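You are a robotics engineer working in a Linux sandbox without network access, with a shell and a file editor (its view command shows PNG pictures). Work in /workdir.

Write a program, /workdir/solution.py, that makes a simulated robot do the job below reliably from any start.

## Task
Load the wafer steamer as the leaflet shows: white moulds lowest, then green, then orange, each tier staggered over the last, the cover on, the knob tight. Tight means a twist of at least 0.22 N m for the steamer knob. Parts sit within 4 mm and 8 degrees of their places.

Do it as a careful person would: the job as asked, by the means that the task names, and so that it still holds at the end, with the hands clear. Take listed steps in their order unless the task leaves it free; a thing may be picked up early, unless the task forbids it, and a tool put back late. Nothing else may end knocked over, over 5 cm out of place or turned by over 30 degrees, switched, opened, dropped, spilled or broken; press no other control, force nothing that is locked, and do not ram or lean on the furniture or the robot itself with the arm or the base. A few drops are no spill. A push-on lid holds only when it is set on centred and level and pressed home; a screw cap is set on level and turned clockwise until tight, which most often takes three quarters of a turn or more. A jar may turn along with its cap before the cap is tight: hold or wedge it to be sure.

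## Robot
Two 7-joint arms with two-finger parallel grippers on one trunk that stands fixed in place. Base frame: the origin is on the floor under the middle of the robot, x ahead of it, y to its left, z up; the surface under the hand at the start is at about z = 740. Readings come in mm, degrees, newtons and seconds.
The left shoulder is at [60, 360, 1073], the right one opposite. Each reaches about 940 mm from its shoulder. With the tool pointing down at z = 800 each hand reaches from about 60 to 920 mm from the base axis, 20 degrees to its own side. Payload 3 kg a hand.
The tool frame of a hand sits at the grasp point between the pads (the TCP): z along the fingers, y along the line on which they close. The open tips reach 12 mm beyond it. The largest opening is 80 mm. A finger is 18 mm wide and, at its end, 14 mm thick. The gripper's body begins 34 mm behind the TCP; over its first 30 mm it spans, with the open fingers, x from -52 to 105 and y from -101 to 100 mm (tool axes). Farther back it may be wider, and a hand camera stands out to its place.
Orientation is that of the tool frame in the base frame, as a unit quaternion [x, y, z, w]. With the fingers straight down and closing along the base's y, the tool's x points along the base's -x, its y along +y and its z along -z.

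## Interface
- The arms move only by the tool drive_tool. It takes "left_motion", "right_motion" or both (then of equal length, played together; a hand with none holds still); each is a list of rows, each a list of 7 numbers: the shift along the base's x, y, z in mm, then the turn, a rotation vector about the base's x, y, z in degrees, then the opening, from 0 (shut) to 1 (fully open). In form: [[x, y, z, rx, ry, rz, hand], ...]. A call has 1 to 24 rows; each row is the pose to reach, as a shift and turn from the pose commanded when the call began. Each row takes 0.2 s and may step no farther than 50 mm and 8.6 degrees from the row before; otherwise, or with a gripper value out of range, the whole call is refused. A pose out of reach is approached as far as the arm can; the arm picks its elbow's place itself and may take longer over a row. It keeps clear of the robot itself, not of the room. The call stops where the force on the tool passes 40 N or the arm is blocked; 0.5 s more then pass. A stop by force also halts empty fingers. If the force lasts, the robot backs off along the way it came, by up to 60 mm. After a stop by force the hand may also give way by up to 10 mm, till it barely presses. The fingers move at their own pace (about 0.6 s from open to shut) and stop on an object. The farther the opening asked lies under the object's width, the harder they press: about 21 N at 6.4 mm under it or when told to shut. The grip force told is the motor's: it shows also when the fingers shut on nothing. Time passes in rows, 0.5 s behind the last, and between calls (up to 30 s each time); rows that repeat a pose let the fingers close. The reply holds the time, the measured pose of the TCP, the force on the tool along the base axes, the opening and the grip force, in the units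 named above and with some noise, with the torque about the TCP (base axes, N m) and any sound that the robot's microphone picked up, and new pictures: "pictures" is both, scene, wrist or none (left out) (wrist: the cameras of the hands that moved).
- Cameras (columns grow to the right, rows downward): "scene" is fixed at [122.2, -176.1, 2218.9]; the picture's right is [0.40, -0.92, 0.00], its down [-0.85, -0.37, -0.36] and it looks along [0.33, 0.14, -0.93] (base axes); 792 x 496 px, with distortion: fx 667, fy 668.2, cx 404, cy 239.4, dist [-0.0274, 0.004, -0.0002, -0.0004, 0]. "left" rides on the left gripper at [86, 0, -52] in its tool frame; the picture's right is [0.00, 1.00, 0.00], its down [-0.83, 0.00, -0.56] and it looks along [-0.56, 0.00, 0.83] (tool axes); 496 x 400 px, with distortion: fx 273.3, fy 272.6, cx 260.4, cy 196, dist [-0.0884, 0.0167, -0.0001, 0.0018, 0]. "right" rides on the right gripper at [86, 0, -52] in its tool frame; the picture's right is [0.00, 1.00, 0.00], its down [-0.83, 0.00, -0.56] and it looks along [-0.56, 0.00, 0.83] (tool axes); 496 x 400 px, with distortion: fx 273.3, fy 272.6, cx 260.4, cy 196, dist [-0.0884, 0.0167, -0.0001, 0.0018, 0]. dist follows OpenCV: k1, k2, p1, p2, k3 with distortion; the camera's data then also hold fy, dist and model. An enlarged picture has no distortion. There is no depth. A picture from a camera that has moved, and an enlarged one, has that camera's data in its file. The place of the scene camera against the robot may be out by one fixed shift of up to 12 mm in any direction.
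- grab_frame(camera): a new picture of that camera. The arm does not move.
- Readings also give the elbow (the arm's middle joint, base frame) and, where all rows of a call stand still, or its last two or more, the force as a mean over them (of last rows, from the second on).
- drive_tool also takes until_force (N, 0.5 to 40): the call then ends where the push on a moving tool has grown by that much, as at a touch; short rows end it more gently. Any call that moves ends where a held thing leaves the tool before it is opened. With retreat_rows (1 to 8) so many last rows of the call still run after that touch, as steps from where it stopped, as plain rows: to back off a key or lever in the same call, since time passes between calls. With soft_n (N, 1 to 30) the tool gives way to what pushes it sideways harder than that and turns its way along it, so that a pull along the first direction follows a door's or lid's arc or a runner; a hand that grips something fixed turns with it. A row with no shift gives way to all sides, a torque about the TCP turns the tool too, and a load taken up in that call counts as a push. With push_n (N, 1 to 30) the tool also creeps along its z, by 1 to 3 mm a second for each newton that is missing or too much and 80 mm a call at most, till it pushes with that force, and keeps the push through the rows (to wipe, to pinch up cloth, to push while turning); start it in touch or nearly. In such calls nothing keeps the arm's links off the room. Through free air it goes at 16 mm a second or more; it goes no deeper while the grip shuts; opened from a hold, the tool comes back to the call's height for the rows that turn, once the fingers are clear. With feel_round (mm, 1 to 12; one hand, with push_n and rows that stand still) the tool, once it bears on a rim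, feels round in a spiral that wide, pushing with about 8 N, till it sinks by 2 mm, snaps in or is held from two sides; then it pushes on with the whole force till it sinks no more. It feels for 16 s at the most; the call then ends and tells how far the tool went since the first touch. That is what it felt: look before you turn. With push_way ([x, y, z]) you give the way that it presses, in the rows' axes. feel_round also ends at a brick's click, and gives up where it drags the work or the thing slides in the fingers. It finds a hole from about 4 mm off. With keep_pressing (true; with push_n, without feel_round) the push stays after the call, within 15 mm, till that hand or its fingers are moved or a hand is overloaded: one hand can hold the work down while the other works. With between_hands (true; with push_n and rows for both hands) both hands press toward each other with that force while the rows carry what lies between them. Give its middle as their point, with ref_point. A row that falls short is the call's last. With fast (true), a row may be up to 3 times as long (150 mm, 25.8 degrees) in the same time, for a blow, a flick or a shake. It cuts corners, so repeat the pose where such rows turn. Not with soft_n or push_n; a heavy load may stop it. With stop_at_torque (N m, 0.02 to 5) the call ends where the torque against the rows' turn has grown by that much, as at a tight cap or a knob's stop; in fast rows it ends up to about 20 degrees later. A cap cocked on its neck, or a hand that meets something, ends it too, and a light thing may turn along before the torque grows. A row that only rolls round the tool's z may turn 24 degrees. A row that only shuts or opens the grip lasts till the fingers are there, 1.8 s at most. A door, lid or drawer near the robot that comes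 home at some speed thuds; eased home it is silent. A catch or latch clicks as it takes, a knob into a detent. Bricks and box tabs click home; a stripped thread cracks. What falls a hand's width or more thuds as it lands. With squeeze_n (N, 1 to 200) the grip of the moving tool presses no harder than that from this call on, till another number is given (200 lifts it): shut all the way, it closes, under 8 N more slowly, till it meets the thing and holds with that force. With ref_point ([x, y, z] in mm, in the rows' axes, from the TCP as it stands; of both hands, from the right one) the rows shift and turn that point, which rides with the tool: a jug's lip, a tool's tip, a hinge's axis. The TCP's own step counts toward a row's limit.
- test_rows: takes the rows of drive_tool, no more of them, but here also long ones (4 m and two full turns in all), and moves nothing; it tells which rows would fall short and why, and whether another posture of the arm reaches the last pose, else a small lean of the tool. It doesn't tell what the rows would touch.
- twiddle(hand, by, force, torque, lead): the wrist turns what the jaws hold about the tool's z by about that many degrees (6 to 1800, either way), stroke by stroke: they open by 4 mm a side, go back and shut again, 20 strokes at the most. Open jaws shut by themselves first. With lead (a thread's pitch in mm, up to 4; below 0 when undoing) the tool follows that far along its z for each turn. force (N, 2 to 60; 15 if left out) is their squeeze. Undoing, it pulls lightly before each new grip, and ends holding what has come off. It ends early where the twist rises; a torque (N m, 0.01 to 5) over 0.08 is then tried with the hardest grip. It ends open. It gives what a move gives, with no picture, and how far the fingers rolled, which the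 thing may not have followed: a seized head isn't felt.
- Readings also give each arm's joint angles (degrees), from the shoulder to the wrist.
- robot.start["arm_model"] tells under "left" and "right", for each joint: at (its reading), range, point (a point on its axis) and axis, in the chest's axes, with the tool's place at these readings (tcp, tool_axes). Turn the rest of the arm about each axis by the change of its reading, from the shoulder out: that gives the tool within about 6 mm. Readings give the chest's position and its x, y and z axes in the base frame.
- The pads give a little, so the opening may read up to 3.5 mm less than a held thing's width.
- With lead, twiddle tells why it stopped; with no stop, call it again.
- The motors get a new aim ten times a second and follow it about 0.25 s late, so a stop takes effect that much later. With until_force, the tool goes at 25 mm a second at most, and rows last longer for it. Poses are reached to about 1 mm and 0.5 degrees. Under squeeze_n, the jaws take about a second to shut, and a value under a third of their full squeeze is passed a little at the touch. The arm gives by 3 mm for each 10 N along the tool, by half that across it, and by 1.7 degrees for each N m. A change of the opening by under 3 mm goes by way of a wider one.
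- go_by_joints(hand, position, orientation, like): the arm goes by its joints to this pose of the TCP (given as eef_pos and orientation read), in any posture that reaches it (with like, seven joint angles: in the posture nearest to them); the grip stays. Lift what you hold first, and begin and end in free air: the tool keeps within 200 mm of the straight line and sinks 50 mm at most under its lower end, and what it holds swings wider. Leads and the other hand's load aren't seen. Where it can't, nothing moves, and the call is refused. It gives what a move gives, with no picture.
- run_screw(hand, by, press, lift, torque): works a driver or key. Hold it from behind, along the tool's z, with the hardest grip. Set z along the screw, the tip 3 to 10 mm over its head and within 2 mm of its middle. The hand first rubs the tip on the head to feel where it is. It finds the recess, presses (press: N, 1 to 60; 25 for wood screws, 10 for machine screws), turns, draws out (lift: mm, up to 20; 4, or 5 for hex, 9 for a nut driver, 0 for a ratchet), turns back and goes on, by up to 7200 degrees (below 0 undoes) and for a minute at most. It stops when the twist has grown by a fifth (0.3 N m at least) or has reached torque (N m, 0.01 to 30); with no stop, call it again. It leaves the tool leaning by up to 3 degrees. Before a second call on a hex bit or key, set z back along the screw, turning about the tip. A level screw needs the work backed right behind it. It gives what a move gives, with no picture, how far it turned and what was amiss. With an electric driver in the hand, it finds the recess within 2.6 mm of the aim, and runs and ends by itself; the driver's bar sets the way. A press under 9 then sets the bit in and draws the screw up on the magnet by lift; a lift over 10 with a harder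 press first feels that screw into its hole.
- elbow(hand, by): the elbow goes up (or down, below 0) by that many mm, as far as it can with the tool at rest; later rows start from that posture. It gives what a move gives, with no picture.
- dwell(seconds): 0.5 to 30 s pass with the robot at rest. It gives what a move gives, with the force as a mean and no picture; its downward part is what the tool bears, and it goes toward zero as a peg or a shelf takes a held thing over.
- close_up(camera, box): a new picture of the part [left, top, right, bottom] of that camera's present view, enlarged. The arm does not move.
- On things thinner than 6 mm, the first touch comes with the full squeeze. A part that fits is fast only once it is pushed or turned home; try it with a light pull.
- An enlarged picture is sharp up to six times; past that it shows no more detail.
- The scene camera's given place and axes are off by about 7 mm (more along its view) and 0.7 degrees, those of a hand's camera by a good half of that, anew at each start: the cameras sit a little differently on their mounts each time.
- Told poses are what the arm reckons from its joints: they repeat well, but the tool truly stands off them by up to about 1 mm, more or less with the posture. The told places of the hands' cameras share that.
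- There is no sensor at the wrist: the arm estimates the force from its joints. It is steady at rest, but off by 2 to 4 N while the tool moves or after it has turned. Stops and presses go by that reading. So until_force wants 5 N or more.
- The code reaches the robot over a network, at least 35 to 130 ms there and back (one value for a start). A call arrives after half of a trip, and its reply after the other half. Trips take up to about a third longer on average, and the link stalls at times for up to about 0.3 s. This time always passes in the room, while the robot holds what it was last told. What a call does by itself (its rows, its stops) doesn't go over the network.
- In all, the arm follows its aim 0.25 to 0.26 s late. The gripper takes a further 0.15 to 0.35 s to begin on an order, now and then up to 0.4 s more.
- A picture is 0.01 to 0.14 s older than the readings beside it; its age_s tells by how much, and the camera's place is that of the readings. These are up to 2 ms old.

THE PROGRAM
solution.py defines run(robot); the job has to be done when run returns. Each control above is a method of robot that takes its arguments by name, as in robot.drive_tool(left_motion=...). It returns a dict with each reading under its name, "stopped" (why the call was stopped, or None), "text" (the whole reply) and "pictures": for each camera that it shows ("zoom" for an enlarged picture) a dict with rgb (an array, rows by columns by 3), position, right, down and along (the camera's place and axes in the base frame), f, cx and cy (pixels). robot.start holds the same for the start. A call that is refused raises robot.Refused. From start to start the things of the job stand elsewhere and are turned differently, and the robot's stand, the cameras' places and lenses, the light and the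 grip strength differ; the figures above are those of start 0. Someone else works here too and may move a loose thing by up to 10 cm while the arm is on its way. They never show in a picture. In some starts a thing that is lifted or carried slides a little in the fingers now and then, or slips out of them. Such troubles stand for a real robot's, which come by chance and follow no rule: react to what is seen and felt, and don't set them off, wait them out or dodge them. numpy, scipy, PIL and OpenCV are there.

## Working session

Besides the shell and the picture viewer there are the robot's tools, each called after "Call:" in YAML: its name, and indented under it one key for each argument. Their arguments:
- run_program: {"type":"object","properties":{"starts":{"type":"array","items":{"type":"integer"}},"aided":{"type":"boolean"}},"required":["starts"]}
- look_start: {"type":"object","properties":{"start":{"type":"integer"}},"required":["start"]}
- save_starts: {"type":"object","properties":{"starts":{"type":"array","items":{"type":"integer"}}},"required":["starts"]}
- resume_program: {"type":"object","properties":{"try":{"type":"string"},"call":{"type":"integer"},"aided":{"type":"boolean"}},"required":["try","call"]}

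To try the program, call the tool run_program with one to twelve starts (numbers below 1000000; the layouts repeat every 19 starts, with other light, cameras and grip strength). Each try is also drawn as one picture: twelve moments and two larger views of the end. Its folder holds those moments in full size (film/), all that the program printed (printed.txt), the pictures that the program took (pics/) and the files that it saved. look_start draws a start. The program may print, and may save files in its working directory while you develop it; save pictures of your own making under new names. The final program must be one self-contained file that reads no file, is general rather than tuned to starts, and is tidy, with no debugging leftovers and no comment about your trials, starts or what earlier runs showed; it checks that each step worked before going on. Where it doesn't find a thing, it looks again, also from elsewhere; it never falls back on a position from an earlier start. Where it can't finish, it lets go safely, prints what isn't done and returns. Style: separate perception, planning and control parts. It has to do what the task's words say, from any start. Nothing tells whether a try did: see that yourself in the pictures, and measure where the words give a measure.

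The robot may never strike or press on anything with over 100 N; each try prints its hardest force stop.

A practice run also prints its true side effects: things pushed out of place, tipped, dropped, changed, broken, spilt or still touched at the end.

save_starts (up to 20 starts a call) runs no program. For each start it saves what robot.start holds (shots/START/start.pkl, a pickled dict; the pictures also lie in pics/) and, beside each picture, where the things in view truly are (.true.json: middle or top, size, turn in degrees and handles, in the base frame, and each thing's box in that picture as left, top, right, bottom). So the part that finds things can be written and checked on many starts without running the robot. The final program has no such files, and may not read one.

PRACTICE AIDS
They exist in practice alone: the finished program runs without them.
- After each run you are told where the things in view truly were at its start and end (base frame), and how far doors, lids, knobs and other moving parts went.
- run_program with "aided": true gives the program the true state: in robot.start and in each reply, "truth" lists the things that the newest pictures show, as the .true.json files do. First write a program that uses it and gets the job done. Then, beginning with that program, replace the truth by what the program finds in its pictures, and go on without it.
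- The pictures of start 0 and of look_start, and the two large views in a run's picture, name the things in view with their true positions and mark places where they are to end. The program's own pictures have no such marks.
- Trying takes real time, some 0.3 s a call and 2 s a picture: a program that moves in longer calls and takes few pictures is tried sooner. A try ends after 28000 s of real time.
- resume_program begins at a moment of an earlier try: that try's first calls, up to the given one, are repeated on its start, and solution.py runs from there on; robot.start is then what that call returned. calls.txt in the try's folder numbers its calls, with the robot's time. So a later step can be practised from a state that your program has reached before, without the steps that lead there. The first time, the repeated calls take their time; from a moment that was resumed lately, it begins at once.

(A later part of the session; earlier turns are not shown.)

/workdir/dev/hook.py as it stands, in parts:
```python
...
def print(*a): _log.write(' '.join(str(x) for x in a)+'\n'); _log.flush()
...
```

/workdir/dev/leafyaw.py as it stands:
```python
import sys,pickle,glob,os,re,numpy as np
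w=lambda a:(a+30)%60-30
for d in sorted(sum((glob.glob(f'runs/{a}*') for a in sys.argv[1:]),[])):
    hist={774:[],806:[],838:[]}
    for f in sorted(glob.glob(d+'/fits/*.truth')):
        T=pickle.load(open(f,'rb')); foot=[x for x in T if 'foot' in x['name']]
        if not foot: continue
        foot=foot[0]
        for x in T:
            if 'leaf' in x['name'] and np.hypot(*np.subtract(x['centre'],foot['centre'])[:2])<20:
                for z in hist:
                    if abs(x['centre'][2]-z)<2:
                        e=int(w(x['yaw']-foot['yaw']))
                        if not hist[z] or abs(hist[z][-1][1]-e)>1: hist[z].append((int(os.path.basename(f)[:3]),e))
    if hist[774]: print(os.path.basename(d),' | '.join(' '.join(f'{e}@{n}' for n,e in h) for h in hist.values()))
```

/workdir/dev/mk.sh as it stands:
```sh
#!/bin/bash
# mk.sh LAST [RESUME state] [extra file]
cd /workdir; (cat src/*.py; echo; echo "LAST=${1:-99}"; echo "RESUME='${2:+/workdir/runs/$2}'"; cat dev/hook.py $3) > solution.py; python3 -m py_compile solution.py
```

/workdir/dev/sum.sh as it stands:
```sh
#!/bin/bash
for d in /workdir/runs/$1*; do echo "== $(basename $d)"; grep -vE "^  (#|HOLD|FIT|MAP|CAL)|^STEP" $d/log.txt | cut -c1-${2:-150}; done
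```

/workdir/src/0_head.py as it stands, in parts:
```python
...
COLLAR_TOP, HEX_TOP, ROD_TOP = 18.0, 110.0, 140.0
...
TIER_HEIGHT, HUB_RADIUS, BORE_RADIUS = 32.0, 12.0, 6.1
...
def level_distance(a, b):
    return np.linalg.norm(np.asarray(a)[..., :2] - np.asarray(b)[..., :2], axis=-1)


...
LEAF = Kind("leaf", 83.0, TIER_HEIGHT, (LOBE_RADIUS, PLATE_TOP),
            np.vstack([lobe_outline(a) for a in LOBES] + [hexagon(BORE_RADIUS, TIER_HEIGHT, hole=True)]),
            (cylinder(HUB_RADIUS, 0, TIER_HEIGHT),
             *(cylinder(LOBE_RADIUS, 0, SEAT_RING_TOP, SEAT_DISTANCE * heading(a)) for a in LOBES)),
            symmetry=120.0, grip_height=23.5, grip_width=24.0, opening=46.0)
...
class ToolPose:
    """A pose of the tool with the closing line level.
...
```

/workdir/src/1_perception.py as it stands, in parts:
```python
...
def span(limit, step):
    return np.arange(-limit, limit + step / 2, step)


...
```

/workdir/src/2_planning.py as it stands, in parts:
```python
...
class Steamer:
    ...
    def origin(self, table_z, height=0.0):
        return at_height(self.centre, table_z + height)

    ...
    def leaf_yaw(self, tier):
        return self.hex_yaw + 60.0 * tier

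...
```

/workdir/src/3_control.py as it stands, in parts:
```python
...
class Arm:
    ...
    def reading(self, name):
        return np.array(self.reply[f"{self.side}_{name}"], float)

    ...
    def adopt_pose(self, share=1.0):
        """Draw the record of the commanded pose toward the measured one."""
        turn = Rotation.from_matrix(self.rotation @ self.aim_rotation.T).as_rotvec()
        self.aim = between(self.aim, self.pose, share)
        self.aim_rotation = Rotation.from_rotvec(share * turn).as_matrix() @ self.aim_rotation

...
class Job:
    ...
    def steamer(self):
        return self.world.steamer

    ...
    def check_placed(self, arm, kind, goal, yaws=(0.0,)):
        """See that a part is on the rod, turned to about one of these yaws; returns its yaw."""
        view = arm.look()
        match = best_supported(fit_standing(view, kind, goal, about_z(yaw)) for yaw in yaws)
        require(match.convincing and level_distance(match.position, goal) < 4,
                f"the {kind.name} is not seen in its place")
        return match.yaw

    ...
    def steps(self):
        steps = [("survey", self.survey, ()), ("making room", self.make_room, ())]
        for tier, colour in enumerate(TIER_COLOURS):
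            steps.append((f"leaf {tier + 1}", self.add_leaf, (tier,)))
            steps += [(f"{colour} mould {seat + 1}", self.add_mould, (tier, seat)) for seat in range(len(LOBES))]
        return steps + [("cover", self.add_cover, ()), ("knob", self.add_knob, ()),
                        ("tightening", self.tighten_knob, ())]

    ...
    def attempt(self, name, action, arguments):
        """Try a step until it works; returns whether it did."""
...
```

Call:
resume_program:
  try: "034_start31"
  call: 289
  aided: true

```text
start 31: the program ran to its end; ended at 624 s after 30 calls; force stops 0; side effects: none; picture: runs/038_start31/film.png
truly, at the start (base frame, mm): steamer foot middle [707.0, -45.0, 810.0], turned -92.0 degrees; steamer leaf middle [582.0, 154.0, 756.0], turned -78.0 degrees; white sago mould middle [602.0, -290.0, 749.0], turned -151.0 degrees; white sago mould middle [803.0, -435.0, 749.0], turned -49.0 degrees; white sago mould middle [532.0, -110.0, 749.0], turned 108.0 degrees; steamer leaf middle [786.0, 161.0, 756.0], turned -42.0 degrees; green sago mould middle [519.0, -204.0, 749.0], turned 117.0 degrees; green sago mould middle [639.0, -182.0, 749.0], turned 129.0 degrees; green sago mould middle [732.0, -536.0, 749.0], turned 135.0 degrees; steamer leaf middle [758.0, 386.0, 756.0], turned 100.0 degrees; orange sago mould middle [601.0, -564.0, 749.0], turned 155.0 degrees; orange sago mould middle [546.0, -451.0, 749.0], turned -162.0 degrees; orange sago mould middle [643.0, -410.0, 749.0], turned 122.0 degrees; drip cover middle [798.0, -243.0, 751.0], turned -89.0 degrees; steamer knob middle [574.0, -11.0, 750.0], turned 57.0 degrees
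truly, at the end (base frame, mm): steamer foot middle [706.0, -46.0, 810.0], turned -92.0 degrees; steamer leaf middle [719.0, -46.0, 774.0], turned 88.0 degrees; white sago mould middle [679.0, -88.0, 770.0], turned 58.0 degrees; steamer leaf middle [699.0, -57.0, 838.0], turned -32.0 degrees; green sago mould middle [734.0, -4.0, 802.0], turned 127.0 degrees; green sago mould middle [730.0, -90.0, 802.0], turned 69.0 degrees; green sago mould middle [656.0, -44.0, 802.0], turned 169.0 degrees; steamer leaf middle [712.0, -57.0, 806.0], turned 28.0 degrees; orange sago mould middle [680.0, -88.0, 834.0], turned 121.0 degrees; orange sago mould middle [755.0, -48.0, 834.0], turned -167.0 degrees; orange sago mould middle [682.0, -2.0, 834.0], turned 127.0 degrees; drip cover middle [705.0, -45.0, 859.0], turned -90.0 degrees; steamer knob middle [561.0, -158.0, 750.0], turned 80.0 degrees; leaflet middle [1015.0, -28.0, 873.0], turned -93.0 degrees
```

```bash
cd /workdir && d=$(ls -d runs/038*); head -48 $d/log.txt | cut -c1-170; python3 dev/leafyaw.py 038
cat > dev/e7.py <<'E'
def extra(job,robot):
    arm=min(job.arms,key=lambda a:level_distance(robot.start[a.side+'_eef_pos'],job.steamer.centre))
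    for a in job.arms:
        a.reply=robot.start; a.aim=ToolPose(a.reading('eef_pos'),-60.); a.adopt_pose()
    arm.opening=LEAF.opening; job.busy_arm=arm; s=job.steamer
    s.leaf_yaws.append(job.check_placed(arm,LEAF,s.origin(arm.table_z,COLLAR_TOP+TIER_HEIGHT),s.leaf_yaw(1)+span(7,7)))
    for step in job.steps()[7:11]:
        print('STEP',step[0]); job.attempt(*step)
E
dev/mk.sh 6 036_start405/state6.pkl dev/e7.py
```

```text
STEP 14 cover after call 0 real 0 cpu 1
  #1 579.0 r [683.7,-32.8,995.1] F[0.0,1.2,-0.6] Tz-0.2 w79.9/0.1 q[56,27,-25,103,-46,41,-82]  
  #2 picture 1 drive_tool
  FIT 1 fit_level [706.04 -46.26 822.32] yaw 112.5 lean [0. 0.] sup 1.00 vis 0.12
  FIT 1 fit_level [706.05 -46.34 822.32] yaw 112.7 lean [0. 0.] sup 0.94 vis 1.00
  #3 581.6 r [682.0,-31.4,913.0] F[0.3,0.3,-0.2] Tz0.03 w79.9/0.0 q[57,36,-27,103,-47,34,-76]  
  #4 582.4 r [681.9,-31.5,913.1] F[0.2,-0.1,-0.1] Tz0.07 w79.9/0.1 q[57,36,-27,103,-47,34,-76]  
  #5 picture 2 close_up
  FIT 2 fit_rod [705.64 -46.08 741.32] yaw -7.3 lean [0. 0.] sup 1.00 vis 1.00
  FIT 2 fit_level [706.79 -46.25 790.32] yaw 57.6 lean [0. 0.] sup 1.00 vis 0.76
  #6 584.1 r [704.2,-43.9,917.6] F[-0.7,0.4,-0.8] Tz0.06 w79.9/0.0 q[54,39,-26,96,-40,43,-75]  
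  #7 587.5 r [704.1,-44.9,860.9] F[0.8,0.3,2.0] Tz-0.04 w46.1/0.0 q[54,45,-25,95,-41,40,-71] {'until_force': 8.0} 
  #8 588.9 r [704.2,-44.5,861.0] F[2.0,1.5,1.8] Tz0.0 w24.8/29.3 q[54,45,-25,95,-41,40,-71]  
  #9 590.2 r [703.9,-44.7,860.9] F[2.2,1.1,0.6] Tz-0.2 w24.8/28.7 q[53,44,-26,97,-44,35,-73]  
  #10 591.2 r [703.9,-44.7,861.0] F[1.7,1.0,0.5] Tz-0.17 w46.1/0.1 q[53,44,-26,97,-44,35,-73]  
  #11 592.8 r [703.7,-45.1,915.3] F[1.4,-0.1,-1.0] Tz-0.21 w46.1/0.1 q[53,38,-25,98,-44,39,-76]  
  #12 595.2 r [683.5,-33.2,994.9] F[1.5,0.4,0.7] Tz-0.16 w79.9/0.1 q[56,27,-26,103,-45,40,-83]  
  #13 picture 3 drive_tool
  FIT 3 fit_level [705.79 -46.82 822.32] yaw 117.7 lean [0. 0.] sup 0.90 vis 0.35
  #14 598.4 r [682.0,-31.9,913.1] F[0.3,0.1,1.6] Tz-0.12 w79.9/0.1 q[56,35,-26,103,-48,34,-75]  
  #15 599.2 r [682.0,-32.0,912.9] F[0.4,0.5,1.0] Tz-0.13 w79.9/0.0 q[56,35,-26,103,-48,34,-75]  
  #16 picture 4 close_up
  FIT 4 fit_rod [704.48 -46.55 741.42] yaw -2.3 lean [0. 0.] sup 1.00 vis 1.00
  FIT 4 fit_level [705.96 -46.87 790.32] yaw 57.7 lean [0. 0.] sup 1.00 vis 0.76
  #17 602.5 r [799.9,-244.5,833.0] F[-0.1,0.3,1.1] Tz-0.06 w79.9/0.1 q[1,54,11,73,-11,55,-166]  
  #18 picture 5 drive_tool
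  FIT 5 fit_standing [ 795.92 -244.2   740.32] yaw 0.0 lean [0. 0.] sup 0.92 vis 1.00
  #19 605.1 r [796.0,-244.6,794.7] F[0.5,-0.3,1.4] Tz0.04 w47.9/0.0 q[1,56,11,73,-12,51,-165]  
  #20 607.1 r [795.9,-244.3,763.5] F[-1.3,0.2,-0.8] Tz0.02 w47.9/0.0 q[1,60,11,72,-12,49,-165] {'until_force': 8.0} 
  #21 608.7 r [795.9,-244.3,763.4] F[-1.3,0.3,-0.9] Tz0.0 w24.5/28.9 q[1,60,11,72,-12,49,-165]  
  HOLD cover [ -0.02  -0.14 -23.08] tilt 0.2 (tool 0.2, yaw 180) roll 0.1
  #22 610.5 r [795.8,-244.6,808.4] F[-0.8,-0.4,-3.0] Tz-0.07 w24.5/28.7 q[1,55,12,74,-12,52,-165]  
  #23 picture 6 drive_tool
  FIT 6 fit_close [ 795.75 -245.49  786.38] yaw -0.0 lean [-0.02  0.19] sup 0.70 vis 0.70
  HOLD cover [  0.05   0.84 -21.93] tilt 0.1 (tool 0.1, yaw 180) roll -0.1
  #24 615.4 r [704.9,-45.5,921.5] F[0.2,-0.7,-1.5] Tz-0.05 w24.5/29.6 q[14,40,15,84,-12,58,-148]  
  #25 picture 7 drive_tool
  FIT 7 fit_close [706.39 -46.6  899.85] yaw -0.0 lean [0.74 0.23] sup 0.79 vis 0.70
  HOLD cover [ -1.59   1.15 -22.05] tilt 0.9 (tool 0.1, yaw 180) roll -0.1
  #26 617.8 r [702.8,-44.8,907.2] F[0.2,0.4,-0.9] Tz0.07 w24.5/29.0 q[14,40,15,86,-12,55,-147]  
  #27 620.7 r [703.3,-45.2,871.2] F[-1.6,-1.5,-1.5] Tz0.01 w24.5/28.7 q[15,43,14,86,-13,52,-147] {'until_force': 8.0} ["stopped in row 10 (right hand): the force on the t
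  #28 621.8 r [703.2,-45.2,871.1] F[-1.9,-0.7,-1.7] Tz0.05 w47.5/0.0 q[15,43,14,86,-13,52,-147]  
  #29 623.4 r [702.9,-45.6,925.7] F[-1.6,-0.4,-2.2] Tz-0.11 w47.5/0.1 q[14,39,16,85,-12,57,-147]  
  #30 picture 8 drive_tool
  FIT 8 fit_standing [703.64 -46.61 848.32] yaw 0.0 lean [0. 0.] sup 0.77 vis 0.90
END after call 30 real 63
038_start31 0@1 | 0@1 | -5@1 0@3
```

Call:
resume_program:
  try: "036_start405"
  call: 142
  aided: true

```text
start 405: the program ran to its end; ended at 491 s after 97 calls; force stops 0; side effects: none; picture: runs/039_start405/film.png
truly, at the start (base frame, mm): steamer foot middle [601.0, 40.0, 810.0], turned -109.0 degrees; steamer leaf middle [453.0, 256.0, 756.0], turned -136.0 degrees; white sago mould middle [446.0, -127.0, 749.0], turned 105.0 degrees; white sago mould middle [630.0, -303.0, 749.0], turned 30.0 degrees; white sago mould middle [532.0, -104.0, 749.0], turned 169.0 degrees; steamer leaf middle [677.0, 257.0, 756.0], turned -57.0 degrees; green sago mould middle [458.0, -2.0, 749.0], turned -16.0 degrees; green sago mould middle [472.0, -242.0, 749.0], turned 117.0 degrees; green sago mould middle [454.0, -440.0, 749.0], turned -110.0 degrees; steamer leaf middle [550.0, 473.0, 756.0], turned 178.0 degrees; orange sago mould middle [768.0, 28.0, 749.0], turned 91.0 degrees; orange sago mould middle [476.0, -354.0, 749.0], turned 115.0 degrees; orange sago mould middle [671.0, -433.0, 749.0], turned -3.0 degrees; drip cover middle [686.0, -162.0, 751.0], turned -93.0 degrees; steamer knob middle [435.0, 72.0, 750.0], turned -141.0 degrees; leaflet middle [939.0, 49.0, 873.0], turned -84.0 degrees
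truly, at the end (base frame, mm): steamer foot middle [602.0, 40.0, 810.0], turned -109.0 degrees; steamer leaf middle [590.0, 45.0, 806.0], turned -111.0 degrees; white sago mould middle [593.0, 89.0, 770.0], turned 146.0 degrees; white sago mould middle [563.0, 8.0, 770.0], turned -171.0 degrees; white sago mould middle [649.0, 23.0, 770.0], turned 169.0 degrees; steamer leaf middle [592.0, 32.0, 774.0], turned -49.0 degrees; green sago mould middle [641.0, 72.0, 802.0], turned -9.0 degrees; green sago mould middle [555.0, 59.0, 802.0], turned -145.0 degrees; green sago mould middle [610.0, -9.0, 802.0], turned -123.0 degrees; steamer leaf middle [600.0, 52.0, 838.0], turned -169.0 degrees; orange sago mould middle [768.0, 28.0, 749.0], turned 91.0 degrees; orange sago mould middle [476.0, -354.0, 749.0], turned 115.0 degrees; orange sago mould middle [671.0, -433.0, 749.0], turned -3.0 degrees; drip cover middle [686.0, -162.0, 751.0], turned -93.0 degrees; steamer knob middle [435.0, 72.0, 750.0], turned -141.0 degrees; leaflet middle [939.0, 49.0, 873.0], turned -84.0 degrees
```

```bash
cd /workdir && d=$(ls -d runs/039*); sed -n '/STEP leaf 3/,$p' $d/log.txt | head -32| cut -c1-150; python3 dev/leafyaw.py 039; dev/sum.sh 039
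```

```text
STEP leaf 3
  #56 417.0 r [582.6,44.3,915.6] F[-0.8,-0.4,1.6] Tz-0.39 w80.0/0.0 q[36,38,14,90,-49,76,-50]  
  #57 418.6 r [579.1,54.1,963.2] F[-1.1,1.9,0.5] Tz-0.65 w80.0/0.2 q[33,26,16,105,-63,58,-64]  
  #58 picture 17 drive_tool
  FIT 17 fit_level [601.18  40.53 790.66] yaw 32.2 lean [0. 0.] sup 1.00 vis 0.14
  FIT 17 fit_level [601.1   40.73 790.66] yaw 32.3 lean [0. 0.] sup 0.99 vis 1.00
  #59 421.0 r [576.0,55.0,913.7] F[-4.0,1.5,2.8] Tz-0.54 w80.0/0.0 q[34,30,14,105,-66,56,-59]  
  #60 421.8 r [576.2,55.0,913.2] F[-1.9,1.5,1.1] Tz-0.6 w80.0/0.1 q[34,30,14,105,-66,56,-59]  
  #61 picture 18 close_up
  FIT 18 fit_rod [601.08  40.5  741.13] yaw -19.4 lean [0. 0.] sup 0.94 vis 1.00
  #62 423.6 r [599.5,41.6,917.3] F[-1.7,2.2,1.7] Tz-0.58 w80.0/0.1 q[33,31,14,104,-66,55,-61]  
  #63 428.6 r [599.8,41.9,829.3] F[-1.0,-1.0,1.3] Tz0.07 w46.1/0.0 q[35,40,11,101,-72,52,-53] {'until_force': 8.0} 
  #64 430.0 r [599.8,41.5,829.3] F[-0.8,-0.7,0.6] Tz0.07 w22.1/25.0 q[35,40,11,101,-72,52,-53]  
  #65 431.4 r [599.4,41.0,829.1] F[-0.2,0.5,0.9] Tz0.08 w22.1/25.3 q[34,39,10,105,-78,45,-54]  
  #66 433.1 r [599.4,41.1,829.1] F[-0.9,0.2,1.5] Tz0.12 w46.1/0.0 q[34,39,10,105,-78,45,-54]  
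  #67 435.1 r [599.4,41.1,915.7] F[-1.1,-1.3,-1.7] Tz0.12 w46.1/0.0 q[32,29,13,108,-71,48,-63]  
  #68 436.6 r [578.3,53.2,962.9] F[0.9,-0.2,-1.1] Tz-0.02 w80.0/0.0 q[34,25,15,106,-63,58,-63]  
  #69 picture 19 drive_tool
  FIT 19 fit_level [601.38  41.46 790.66] yaw 39.1 lean [0. 0.] sup 1.00 vis 0.43
  #70 439.0 r [576.6,55.6,913.3] F[-0.5,-0.6,0.5] Tz0.17 w80.0/0.1 q[35,30,14,106,-66,56,-59]  
  #71 439.8 r [576.6,55.6,913.8] F[-0.3,-1.4,-0.5] Tz0.23 w80.0/0.0 q[35,30,14,106,-66,56,-59]  
  #72 picture 20 close_up
  FIT 20 fit_rod [601.58  41.01 741.28] yaw -19.4 lean [0. 0.] sup 0.97 vis 1.00
  #73 442.7 r [459.9,247.9,838.1] F[0.3,-0.1,0.8] Tz0.08 w80.0/0.0 q[50,47,18,90,-75,54,-61]  
  #74 picture 21 drive_tool
leaf 3: the leaf is no longer where it was
  #75 446.2 r [460.1,247.5,950.4] F[-0.2,-0.7,-1.1] Tz0.03 w80.0/0.2 q[47,36,21,92,-68,58,-69]  
  #76 picture 22 drive_tool
  #77 453.3 r [534.2,-418.6,991.1] F[2.4,-1.0,-0.9] Tz0.37 w80.0/0.2 q[0,-4,-7,136,-2,52,-18]  
  #78 454.5 r [540.3,-470.1,1049.5] F[0.8,-0.1,-0.8] Tz0.23 w80.0/0.0 q[-3,-8,-10,131,-2,57,-12]  
  #79 458.2 l [606.0,16.0,962.0] F[-2.8,-3.5,1.5] Tz-0.48 w80.0/0.0 q[32,49,16,63,-36,107,-32]  
  #80 picture 23 drive_tool
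039_start405 -1@1 | -9@1 -2@19 | 0@28
== 039_start405
END after call 0 real 0
leaf 3: the leaf is no longer where it was
```

Call:
run_program:
  starts: [500,501,502,503,504,505,506,507,508,509]

```text
start 500: the program ran to its end; ended at 858 s after 347 calls; force stops 0; side effects: none; picture: runs/040_start500/film.png
truly, at the start (base frame, mm): steamer foot middle [601.0, 40.0, 810.0], turned -109.0 degrees; steamer leaf middle [453.0, 256.0, 756.0], turned -136.0 degrees; white sago mould middle [446.0, -127.0, 749.0], turned 106.0 degrees; white sago mould middle [630.0, -303.0, 749.0], turned 30.0 degrees; white sago mould middle [532.0, -104.0, 749.0], turned 169.0 degrees; steamer leaf middle [677.0, 257.0, 756.0], turned -57.0 degrees; green sago mould middle [458.0, -2.0, 749.0], turned -16.0 degrees; green sago mould middle [472.0, -241.0, 749.0], turned 117.0 degrees; green sago mould middle [454.0, -440.0, 749.0], turned -110.0 degrees; steamer leaf middle [549.0, 473.0, 756.0], turned 178.0 degrees; orange sago mould middle [768.0, 28.0, 749.0], turned 91.0 degrees; orange sago mould middle [476.0, -354.0, 749.0], turned 115.0 degrees; orange sago mould middle [671.0, -433.0, 749.0], turned -3.0 degrees; drip cover middle [686.0, -162.0, 751.0], turned -93.0 degrees; steamer knob middle [435.0, 72.0, 750.0], turned -141.0 degrees
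truly, at the end (base frame, mm): steamer foot middle [601.0, 42.0, 810.0], turned -113.0 degrees; steamer leaf middle [589.0, 47.0, 806.0], turned -114.0 degrees; white sago mould middle [562.0, 11.0, 770.0], turned 64.0 degrees; white sago mould middle [647.0, 22.0, 770.0], turned 165.0 degrees; steamer leaf middle [591.0, 34.0, 774.0], turned -53.0 degrees; green sago mould middle [555.0, 62.0, 802.0], turned 60.0 degrees; green sago mould middle [641.0, 71.0, 802.0], turned 114.0 degrees; green sago mould middle [607.0, -8.0, 802.0], turned -124.0 degrees; steamer leaf middle [600.0, 54.0, 838.0], turned -173.0 degrees; orange sago mould middle [562.0, 11.0, 834.0], turned 117.0 degrees; orange sago mould middle [647.0, 22.0, 834.0], turned 112.0 degrees; orange sago mould middle [595.0, 92.0, 834.0], turned -7.0 degrees; drip cover middle [602.0, 42.0, 859.0], turned -97.0 degrees; steamer knob middle [601.0, 42.0, 880.0], turned -177.0 degrees
white mould 3: the fingers missed the mould
The knob went 22 degrees past the cover; its last twist read 0.39 N m.
The steamer is loaded and its knob is tight.

start 501: the program ran to its end; ended at 803 s after 343 calls; force stops 0; side effects: none; picture: runs/040_start501/film.png
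truly, at the start (base frame, mm): steamer foot middle [658.0, 108.0, 810.0], turned 1.0 degrees; steamer leaf middle [458.0, 314.0, 756.0], turned -90.0 degrees; white sago mould middle [449.0, 167.0, 749.0], turned -63.0 degrees; white sago mould middle [522.0, -407.0, 749.0], turned 54.0 degrees; white sago mould middle [464.0, -252.0, 749.0], turned -96.0 degrees; steamer leaf middle [671.0, 296.0, 756.0], turned -45.0 degrees; green sago mould middle [799.0, -312.0, 749.0], turned -6.0 degrees; green sago mould middle [517.0, 44.0, 749.0], turned 32.0 degrees; green sago mould middle [545.0, -113.0, 749.0], turned 81.0 degrees; steamer leaf middle [577.0, 549.0, 756.0], turned -68.0 degrees; orange sago mould middle [449.0, -52.0, 749.0], turned -174.0 degrees; orange sago mould middle [437.0, -389.0, 749.0], turned -9.0 degrees; orange sago mould middle [579.0, -306.0, 749.0], turned -106.0 degrees; drip cover middle [717.0, -73.0, 751.0], turned -92.0 degrees; steamer knob middle [445.0, 71.0, 750.0], turned 99.0 degrees
truly, at the end (base frame, mm): steamer foot middle [659.0, 108.0, 810.0], turned -5.0 degrees; steamer leaf middle [649.0, 115.0, 806.0], turned -125.0 degrees; white sago mould middle [664.0, 158.0, 770.0], turned -9.0 degrees; white sago mould middle [613.0, 87.0, 770.0], turned -141.0 degrees; white sago mould middle [700.0, 80.0, 770.0], turned -102.0 degrees; steamer leaf middle [647.0, 103.0, 774.0], turned -65.0 degrees; green sago mould middle [618.0, 137.0, 802.0], turned -12.0 degrees; green sago mould middle [655.0, 59.0, 802.0], turned -13.0 degrees; green sago mould middle [703.0, 130.0, 802.0], turned 75.0 degrees; steamer leaf middle [648.0, 103.0, 838.0], turned -65.0 degrees; orange sago mould middle [663.0, 159.0, 834.0],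 turned -110.0 degrees; orange sago mould middle [700.0, 80.0, 834.0], turned -55.0 degrees; orange sago mould middle [614.0, 88.0, 834.0], turned -112.0 degrees; drip cover middle [658.0, 108.0, 859.0], turned -97.0 degrees; steamer knob middle [659.0, 108.0, 880.0], turned 61.0 degrees
The knob went 17 degrees past the cover; its last twist read 0.37 N m.
The steamer is loaded and its knob is tight.

start 502: the program ran to its end; ended at 892 s after 375 calls; force stops 0; side effects: none; picture: runs/040_start502/film.png
truly, at the start (base frame, mm): steamer foot middle [651.0, -52.0, 810.0], turned -103.0 degrees; steamer leaf middle [549.0, 169.0, 756.0], turned -86.0 degrees; white sago mould middle [796.0, -54.0, 749.0], turned 97.0 degrees; white sago mould middle [482.0, -233.0, 749.0], turned -171.0 degrees; white sago mould middle [487.0, -431.0, 749.0], turned 41.0 degrees; steamer leaf middle [765.0, 160.0, 756.0], turned 15.0 degrees; green sago mould middle [773.0, -534.0, 749.0], turned 26.0 degrees; green sago mould middle [595.0, -210.0, 749.0], turned -91.0 degrees; green sago mould middle [856.0, -413.0, 749.0], turned 170.0 degrees; steamer leaf middle [747.0, 415.0, 756.0], turned 50.0 degrees; orange sago mould middle [524.0, -133.0, 749.0], turned 3.0 degrees; orange sago mould middle [537.0, -324.0, 749.0], turned 74.0 degrees; orange sago mould middle [596.0, -585.0, 749.0], turned 137.0 degrees; drip cover middle [746.0, -268.0, 751.0], turned -86.0 degrees; steamer knob middle [490.0, 1.0, 750.0], turned -100.0 degrees
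truly, at the end (base frame, mm): steamer foot middle [650.0, -53.0, 810.0], turned -105.0 degrees; steamer leaf middle [647.0, -41.0, 774.0], turned -165.0 degrees; white sago mould middle [699.0, -66.0, 770.0], turned -66.0 degrees; white sago mould middle [615.0, -89.0, 770.0], turned -22.0 degrees; steamer leaf middle [654.0, -65.0, 806.0], turned 15.0 degrees; green sago mould middle [602.0, -40.0, 802.0], turned 24.0 degrees; green sago mould middle [685.0, -17.0, 802.0], turned -92.0 degrees; green sago mould middle [663.0, -101.0, 802.0], turned -22.0 degrees; steamer leaf middle [647.0, -41.0, 838.0], turned -165.0 degrees; orange sago mould middle [638.0, -5.0, 834.0], turned -39.0 degrees; orange sago mould middle [615.0, -88.0, 834.0], turned 121.0 degrees; drip cover middle [651.0, -53.0, 859.0], turned -91.0 degrees; steamer knob middle [650.0, -53.0, 880.0], turned -138.0 degrees
orange mould 3: the mould left the fingers
The knob went 21 degrees past the cover; its last twist read 0.39 N m.
The steamer is loaded and its knob is tight.

start 503: the program ran to its end; ended at 1018 s after 428 calls; force stops 0; side effects: none; picture: runs/040_start503/film.png
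truly, at the start (base frame, mm): steamer foot middle [763.0, 121.0, 810.0], turned -91.0 degrees; steamer leaf middle [639.0, 321.0, 756.0], turned -83.0 degrees; white sago mould middle [678.0, -24.0, 749.0], turned -36.0 degrees; white sago mould middle [573.0, -333.0, 749.0], turned 105.0 degrees; white sago mould middle [674.0, -191.0, 749.0], turned -7.0 degrees; steamer leaf middle [827.0, 317.0, 756.0], turned 3.0 degrees; green sago mould middle [633.0, 128.0, 749.0], turned 38.0 degrees; green sago mould middle [914.0, -245.0, 749.0], turned -166.0 degrees; green sago mould middle [764.0, -275.0, 749.0], turned -104.0 degrees; steamer leaf middle [751.0, 521.0, 756.0], turned 82.0 degrees; orange sago mould middle [654.0, -115.0, 749.0], turned 4.0 degrees; orange sago mould middle [657.0, -274.0, 749.0], turned 52.0 degrees; orange sago mould middle [815.0, -386.0, 749.0], turned 109.0 degrees; drip cover middle [854.0, -75.0, 751.0], turned -91.0 degrees; steamer knob middle [900.0, 155.0, 750.0], turned 99.0 degrees
truly, at the end (base frame, mm): steamer foot middle [763.0, 120.0, 810.0], turned -94.0 degrees; steamer leaf middle [756.0, 110.0, 774.0], turned -34.0 degrees; white sago mould middle [814.0, 116.0, 770.0], turned -40.0 degrees; white sago mould middle [735.0, 78.0, 770.0], turned -119.0 degrees; white sago mould middle [742.0, 165.0, 770.0], turned 177.0 degrees; steamer leaf middle [756.0, 110.0, 838.0], turned -34.0 degrees; green sago mould middle [792.0, 161.0, 802.0], turned 35.0 degrees; green sago mould middle [713.0, 124.0, 802.0], turned -8.0 degrees; steamer leaf middle [769.0, 109.0, 806.0], turned 25.0 degrees; orange sago mould middle [741.0, 165.0, 834.0], turned 1.0 degrees; drip cover middle [763.0, 120.0, 859.0], turned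 -75.0 degrees; steamer knob middle [763.0, 120.0, 880.0], turned 162.0 degrees
white mould 2: the fingers missed the mould
orange mould 3: the mould left the fingers
The knob went 22 degrees past the cover; its last twist read 0.37 N m.
The steamer is loaded and its knob is tight.

start 504: the program ran to its end; ended at 829 s after 339 calls; force stops 0; side effects: none; picture: runs/040_start504/film.png
truly, at the start (base frame, mm): steamer foot middle [655.0, 50.0, 810.0], turned -90.0 degrees; steamer leaf middle [538.0, 248.0, 756.0], turned -80.0 degrees; white sago mould middle [485.0, 14.0, 749.0], turned 48.0 degrees; white sago mould middle [551.0, -435.0, 749.0], turned 44.0 degrees; white sago mould middle [504.0, -257.0, 749.0], turned -86.0 degrees; steamer leaf middle [724.0, 248.0, 756.0], turned -47.0 degrees; green sago mould middle [473.0, -183.0, 749.0], turned -92.0 degrees; green sago mould middle [535.0, -72.0, 749.0], turned 12.0 degrees; green sago mould middle [795.0, -391.0, 749.0], turned -119.0 degrees; steamer leaf middle [552.0, 484.0, 756.0], turned 170.0 degrees; orange sago mould middle [590.0, -223.0, 749.0], turned -69.0 degrees; orange sago mould middle [599.0, -308.0, 749.0], turned 91.0 degrees; orange sago mould middle [701.0, -343.0, 749.0], turned -176.0 degrees; drip cover middle [747.0, -178.0, 751.0], turned -102.0 degrees; steamer knob middle [519.0, 96.0, 750.0], turned 168.0 degrees; leaflet middle [976.0, 134.0, 873.0], turned -89.0 degrees
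truly, at the end (base frame, mm): steamer foot middle [656.0, 51.0, 810.0], turned -91.0 degrees; steamer leaf middle [650.0, 40.0, 774.0], turned -31.0 degrees; white sago mould middle [706.0, 49.0, 770.0], turned 46.0 degrees; white sago mould middle [632.0, 94.0, 770.0], turned -87.0 degrees; steamer leaf middle [643.0, 51.0, 806.0], turned -92.0 degrees; green sago mould middle [683.0, 92.0, 802.0], turned -84.0 degrees; green sago mould middle [606.0, 52.0, 802.0], turned 11.0 degrees; green sago mould middle [681.0, 6.0, 802.0], turned -120.0 degrees; steamer leaf middle [650.0, 62.0, 838.0], turned -152.0 degrees; orange sago mould middle [632.0, 94.0, 834.0], turned -110.0 degrees; drip cover middle [656.0, 51.0, 859.0], turned -106.0 degrees; steamer knob middle [656.0, 51.0, 880.0], turned 135.0 degrees
The knob went 18 degrees past the cover; its last twist read 0.37 N m.
The steamer is loaded and its knob is tight.

start 505: the program ran to its end; ended at 3269 s after 937 calls; force stops 0; side effects: none; picture: runs/040_start505/film.png
truly, at the start (base frame, mm): steamer foot middle [638.0, -44.0, 810.0], turned -87.0 degrees; steamer leaf middle [471.0, 70.0, 756.0], turned 178.0 degrees; white sago mould middle [508.0, -76.0, 749.0], turned 71.0 degrees; white sago mould middle [620.0, -585.0, 749.0], turned -8.0 degrees; white sago mould middle [433.0, -403.0, 749.0], turned -109.0 degrees; steamer leaf middle [681.0, 185.0, 756.0], turned -42.0 degrees; green sago mould middle [454.0, -298.0, 749.0], turned -96.0 degrees; green sago mould middle [481.0, -188.0, 749.0], turned -72.0 degrees; green sago mould middle [640.0, -421.0, 749.0], turned 21.0 degrees; steamer leaf middle [612.0, 420.0, 756.0], turned 65.0 degrees; orange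 sago mould middle [538.0, -270.0, 749.0], turned -79.0 degrees; orange sago mould middle [517.0, -383.0, 749.0], turned 162.0 degrees; orange sago mould middle [453.0, -552.0, 749.0], turned 114.0 degrees; drip cover middle [686.0, -238.0, 751.0], turned 8.0 degrees; steamer knob middle [415.0, -58.0, 750.0], turned -35.0 degrees
truly, at the end (base frame, mm): steamer foot middle [587.0, -49.0, 810.0], turned -92.0 degrees; steamer leaf middle [582.0, -38.0, 774.0], turned -152.0 degrees; white sago mould middle [637.0, -51.0, 770.0], turned 65.0 degrees; white sago mould middle [563.0, -5.0, 770.0], turned 57.0 degrees; white sago mould middle [560.0, -92.0, 770.0], turned -163.0 degrees; steamer leaf middle [575.0, -49.0, 806.0], turned -91.0 degrees; green sago mould middle [538.0, -50.0, 802.0], turned -100.0 degrees; green sago mould middle [613.0, -7.0, 802.0], turned -57.0 degrees; green sago mould middle [611.0, -93.0, 802.0], turned 14.0 degrees; steamer leaf middle [600.0, -50.0, 838.0], turned 87.0 degrees; orange sago mould middle [566.0, -5.0, 834.0], turned -123.0 degrees; drip cover middle [588.0, -49.0, 859.0], turned 3.0 degrees; steamer knob middle [587.0, -49.0, 880.0], turned -60.0 degrees
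knob: the knob does not go down the rod
tightening: the knob does not get tight
tightening: the knob does not get tight
tightening: the knob does not get tight
tightening: the knob does not get tight
tightening: the knob does not get tight
tightening: the knob does not get tight
tightening: the knob does not get tight
tightening: the knob does not get tight
Not done: tightening

start 506: the program ran to its end; ended at 860 s after 359 calls; force stops 0; side effects: none; picture: runs/040_start506/film.png
truly, at the start (base frame, mm): steamer foot middle [707.0, -46.0, 810.0], turned -92.0 degrees; steamer leaf middle [582.0, 154.0, 756.0], turned -78.0 degrees; white sago mould middle [602.0, -291.0, 749.0], turned -151.0 degrees; white sago mould middle [803.0, -436.0, 749.0], turned -49.0 degrees; white sago mould middle [532.0, -111.0, 749.0], turned 108.0 degrees; steamer leaf middle [786.0, 161.0, 756.0], turned -42.0 degrees; green sago mould middle [519.0, -204.0, 749.0], turned 117.0 degrees; green sago mould middle [639.0, -182.0, 749.0], turned 129.0 degrees; green sago mould middle [732.0, -536.0, 749.0], turned 135.0 degrees; steamer leaf middle [758.0, 386.0, 756.0], turned 100.0 degrees; orange sago mould middle [600.0, -564.0, 749.0], turned 155.0 degrees; orange sago mould middle [546.0, -451.0, 749.0], turned -162.0 degrees; orange sago mould middle [643.0, -411.0, 749.0], turned 122.0 degrees; drip cover middle [798.0, -244.0, 751.0], turned -89.0 degrees; steamer knob middle [574.0, -11.0, 750.0], turned 57.0 degrees; leaflet middle [1015.0, -28.0, 873.0], turned -93.0 degrees
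truly, at the end (base frame, mm): steamer foot middle [708.0, -43.0, 810.0], turned -99.0 degrees; steamer leaf middle [720.0, -45.0, 774.0], turned 81.0 degrees; white sago mould middle [690.0, 4.0, 770.0], turned -88.0 degrees; white sago mould middle [757.0, -52.0, 770.0], turned -56.0 degrees; white sago mould middle [676.0, -82.0, 770.0], turned 42.0 degrees; steamer leaf middle [700.0, -53.0, 838.0], turned -39.0 degrees; green sago mould middle [740.0, -5.0, 802.0], turned 120.0 degrees; green sago mould middle [726.0, -90.0, 802.0], turned 62.0 degrees; green sago mould middle [659.0, -35.0, 802.0], turned 128.0 degrees; steamer leaf middle [712.0, -55.0, 806.0], turned 21.0 degrees; orange sago mould middle [677.0, -81.0, 834.0], turned 119.0 degrees; drip cover middle [707.0, -43.0, 859.0], turned -96.0 degrees; steamer knob middle [708.0, -43.0, 880.0], turned 9.0 degrees
leaf 1: the leaf is no longer where it was
The knob went 22 degrees past the cover; its last twist read 0.36 N m.
The steamer is loaded and its knob is tight.

start 507: the program ran to its end; ended at 917 s after 399 calls; force stops 0; side effects: none; picture: runs/040_start507/film.png
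truly, at the start (base frame, mm): steamer foot middle [776.0, 38.0, 810.0], turned -175.0 degrees; steamer leaf middle [539.0, 246.0, 756.0], turned -83.0 degrees; white sago mould middle [526.0, -54.0, 749.0], turned -82.0 degrees; white sago mould middle [486.0, -416.0, 749.0], turned -170.0 degrees; white sago mould middle [480.0, -300.0, 749.0], turned -99.0 degrees; steamer leaf middle [733.0, 281.0, 756.0], turned -39.0 degrees; green sago mould middle [547.0, -170.0, 749.0], turned 124.0 degrees; green sago mould middle [663.0, -303.0, 749.0], turned 67.0 degrees; green sago mould middle [639.0, -485.0, 749.0], turned -15.0 degrees; steamer leaf middle [725.0, 499.0, 756.0], turned -81.0 degrees; orange sago mould middle [577.0, -298.0, 749.0], turned 6.0 degrees; orange sago mould middle [851.0, -305.0, 749.0], turned -126.0 degrees; orange sago mould middle [631.0, -384.0, 749.0], turned -7.0 degrees; drip cover middle [707.0, -164.0, 751.0], turned -90.0 degrees; steamer knob middle [612.0, 20.0, 750.0], turned 151.0 degrees; leaflet middle [975.0, 60.0, 873.0], turned -87.0 degrees
truly, at the end (base frame, mm): steamer foot middle [730.0, 63.0, 810.0], turned 173.0 degrees; steamer leaf middle [720.0, 71.0, 806.0], turned -127.0 degrees; white sago mould middle [771.0, 33.0, 770.0], turned -94.0 degrees; white sago mould middle [684.0, 43.0, 770.0], turned 2.0 degrees; white sago mould middle [737.0, 113.0, 770.0], turned -91.0 degrees; steamer leaf middle [719.0, 58.0, 774.0], turned -67.0 degrees; green sago mould middle [777.0, 83.0, 802.0], turned 143.0 degrees; green sago mould middle [690.0, 94.0, 802.0], turned 135.0 degrees; green sago mould middle [724.0, 13.0, 802.0], turned -37.0 degrees; steamer leaf middle [741.0, 56.0, 838.0], turned 53.0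 degrees; orange sago mould middle [736.0, 112.0, 834.0], turned -45.0 degrees; orange sago mould middle [686.0, 44.0, 834.0], turned -138.0 degrees; drip cover middle [731.0, 64.0, 859.0], turned -111.0 degrees; steamer knob middle [730.0, 63.0, 880.0], turned 94.0 degrees
white mould 3: the mould left the fingers
The knob went 22 degrees past the cover; its last twist read 0.42 N m.
The steamer is loaded and its knob is tight.

start 508: the program ran to its end; ended at 863 s after 364 calls; force stops 0; side effects: none; picture: runs/040_start508/film.png
truly, at the start (base frame, mm): steamer foot middle [740.0, 90.0, 810.0], turned 94.0 degrees; steamer leaf middle [536.0, 272.0, 756.0], turned -86.0 degrees; white sago mould middle [495.0, 102.0, 749.0], turned 83.0 degrees; white sago mould middle [508.0, -167.0, 749.0], turned -83.0 degrees; white sago mould middle [682.0, -398.0, 749.0], turned 110.0 degrees; steamer leaf middle [721.0, 296.0, 756.0], turned -45.0 degrees; green sago mould middle [524.0, -64.0, 749.0], turned 136.0 degrees; green sago mould middle [853.0, -256.0, 749.0], turned 41.0 degrees; green sago mould middle [711.0, -245.0, 749.0], turned 159.0 degrees; steamer leaf middle [638.0, 539.0, 756.0], turned -95.0 degrees; orange sago mould middle [588.0, -149.0, 749.0], turned -103.0 degrees; orange sago mould middle [473.0, -280.0, 749.0], turned -169.0 degrees; orange sago mould middle [565.0, -278.0, 749.0], turned 23.0 degrees; drip cover middle [734.0, -103.0, 751.0], turned -89.0 degrees; steamer knob middle [621.0, 57.0, 750.0], turned -76.0 degrees
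truly, at the end (base frame, mm): steamer foot middle [739.0, 90.0, 810.0], turned 87.0 degrees; steamer leaf middle [727.0, 91.0, 806.0], turned -92.0 degrees; white sago mould middle [717.0, 135.0, 770.0], turned 147.0 degrees; white sago mould middle [790.0, 88.0, 770.0], turned -90.0 degrees; white sago mould middle [712.0, 48.0, 770.0], turned -107.0 degrees; steamer leaf middle [733.0, 80.0, 774.0], turned -33.0 degrees; green sago mould middle [766.0, 133.0, 802.0], turned 130.0 degrees; green sago mould middle [690.0, 92.0, 802.0], turned -147.0 degrees; drip cover middle [740.0, 91.0, 859.0], turned -63.0 degrees; steamer knob middle [739.0, 90.0, 880.0], turned -118.0 degrees
The knob went 22 degrees past the cover; its last twist read 0.41 N m.
The steamer is loaded and its knob is tight.

start 509: the program ran to its end; ended at 825 s after 353 calls; force stops 0; side effects: none; picture: runs/040_start509/film.png
truly, at the start (base frame, mm): steamer foot middle [589.0, 90.0, 810.0], turned -94.0 degrees; steamer leaf middle [453.0, 308.0, 756.0], turned -128.0 degrees; white sago mould middle [363.0, 0.0, 749.0], turned -139.0 degrees; white sago mould middle [436.0, -288.0, 749.0], turned 176.0 degrees; white sago mould middle [399.0, -136.0, 749.0], turned -6.0 degrees; steamer leaf middle [680.0, 314.0, 756.0], turned -7.0 degrees; green sago mould middle [528.0, -295.0, 749.0], turned 85.0 degrees; green sago mould middle [490.0, -56.0, 749.0], turned 33.0 degrees; green sago mould middle [498.0, -165.0, 749.0], turned 160.0 degrees; steamer leaf middle [516.0, 524.0, 756.0], turned -14.0 degrees; orange sago mould middle [680.0, -269.0, 749.0], turned 111.0 degrees; orange sago mould middle [360.0, -214.0, 749.0], turned -104.0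 degrees; orange sago mould middle [553.0, -399.0, 749.0], turned 145.0 degrees; drip cover middle [656.0, -113.0, 751.0], turned -95.0 degrees; steamer knob middle [375.0, 121.0, 750.0], turned -63.0 degrees
truly, at the end (base frame, mm): steamer foot middle [596.0, 92.0, 810.0], turned -95.0 degrees; steamer leaf middle [591.0, 104.0, 774.0], turned -155.0 degrees; white sago mould middle [575.0, 137.0, 770.0], turned -129.0 degrees; white sago mould middle [568.0, 50.0, 770.0], turned -125.0 degrees; white sago mould middle [646.0, 88.0, 770.0], turned 23.0 degrees; steamer leaf middle [602.0, 81.0, 806.0], turned 26.0 degrees; green sago mould middle [619.0, 47.0, 802.0], turned -154.0 degrees; green sago mould middle [548.0, 96.0, 802.0], turned 13.0 degrees; green sago mould middle [626.0, 133.0, 802.0], turned 160.0 degrees; steamer leaf middle [589.0, 82.0, 838.0], turned -35.0 degrees; orange sago mould middle [576.0, 138.0, 834.0], turned -104.0 degrees; drip cover middle [596.0, 93.0, 859.0], turned -96.0 degrees; steamer knob middle [596.0, 92.0, 880.0], turned -92.0 degrees
The knob went 18 degrees past the cover; its last twist read 0.61 N m.
The steamer is loaded and its knob is tight.
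```

View /workdir/runs/040_start505/film.png

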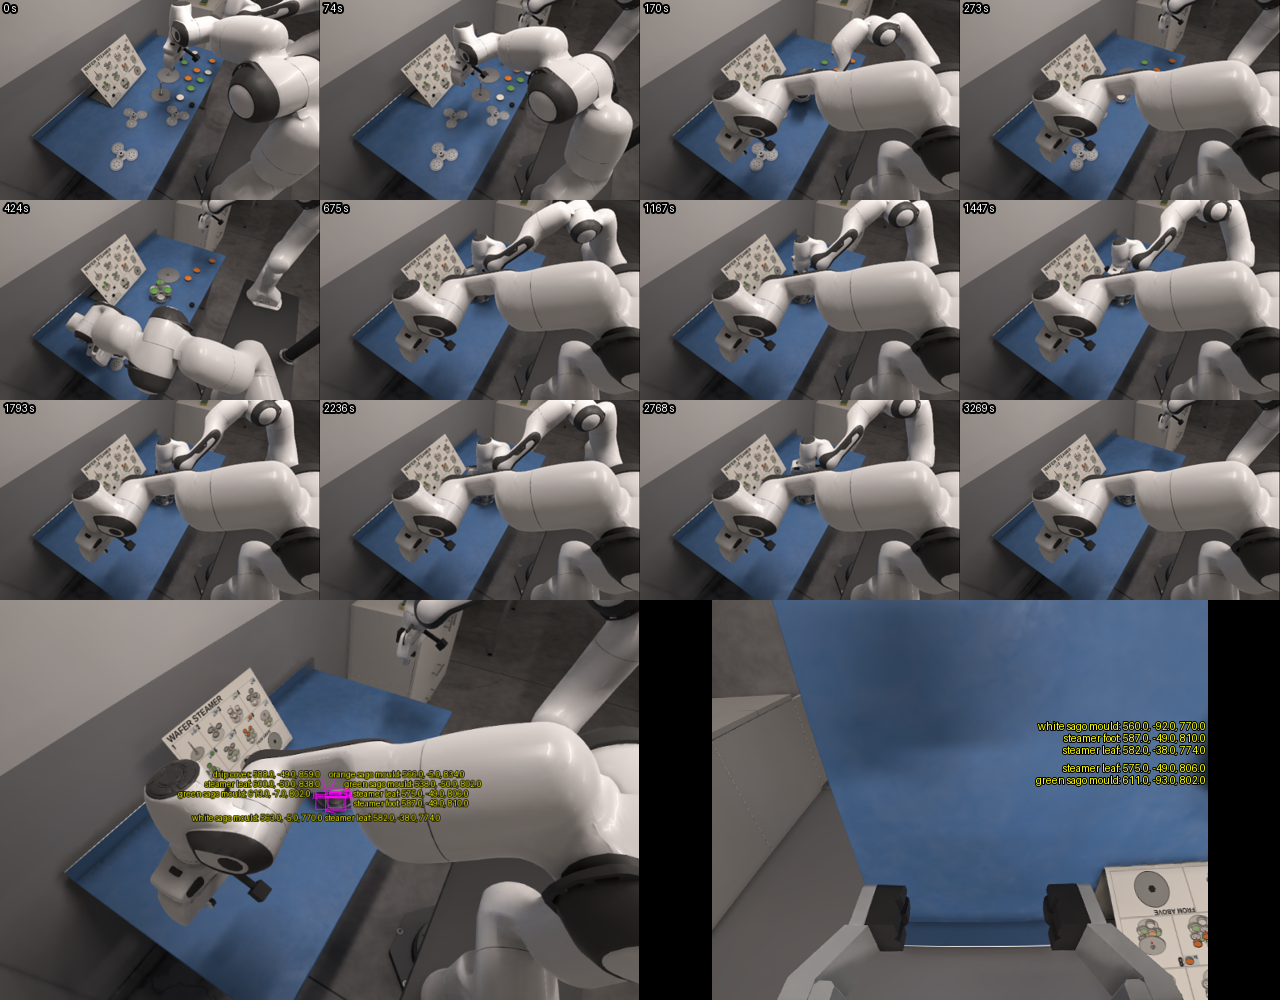

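```bash
cd /workdir; sort -k3 -n /tmp/memmon.log | head -1; sort -k4 -n /tmp/memmon.log | tail -1; tail -1 /tmp/memmon.log; grep -v drive_tool runs/040_start505/calls.txt | awk '$1>290 && $1<480' | tr '\n' ';'; grep -c twiddle runs/040_start505/calls.txt
```

```text
nohup: failed to run command 'setsid': No such file or directory
nohup: failed to run command 'setsid': No such file or directory
nohup: failed to run command 'setsid': No such file or directory
296 584.7 s close_up;304 596.3 s close_up;307 600.4 s close_up;330 730.0 s close_up;338 742.3 s close_up;341 746.5 s close_up;344 780.5 s twiddle;346 781.3 s close_up;349 784.5 s close_up;351 856.4 s twiddle;353 857.3 s close_up;355 939.7 s twiddle;357 940.5 s close_up;359 957.0 s twiddle;361 958.0 s close_up;363 975.0 s twiddle;365 975.8 s close_up;367 992.5 s twiddle;369 993.3 s close_up;371 1010.0 s twiddle;373 1010.8 s close_up;375 1027.4 s twiddle;377 1028.2 s close_up;379 1044.8 s twiddle;381 1045.6 s close_up;383 1062.1 s twiddle;385 1062.9 s close_up;387 1079.3 s twiddle;389 1080.2 s close_up;391 1096.8 s twiddle;393 1097.7 s close_up;395 1114.2 s twiddle;397 1115.0 s close_up;399 1131.3 s twiddle;401 1132.2 s close_up;403 1149.2 s twiddle;405 1150.0 s close_up;407 1166.8 s twiddle;409 1167.6 s close_up;411 1184.4 s twiddle;413 1185.2 s close_up;422 1200.5 s close_up;424 1217.6 s twiddle;426 1218.4 s close_up;428 1234.8 s twiddle;430 1235.6 s close_up;432 1251.7 s twiddle;434 1252.5 s close_up;436 1268.8 s twiddle;438 1269.6 s close_up;440 1286.0 s twiddle;442 1286.9 s close_up;444 1304.1 s twiddle;446 1305.0 s close_up;448 1321.3 s twiddle;450 1322.1 s close_up;452 1338.4 s twiddle;454 1339.2 s close_up;456 1355.3 s twiddle;458 1356.2 s close_up;460 1372.5 s twiddle;462 1373.3 s close_up;464 1390.6 s twiddle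;466 1391.4 s close_up;468 1408.3 s twiddle;470 1409.1 s close_up;472 1426.3 s twiddle;474 1427.1 s close_up;476 1444.0 s twiddle;478 1444.8 s close_up;126
```

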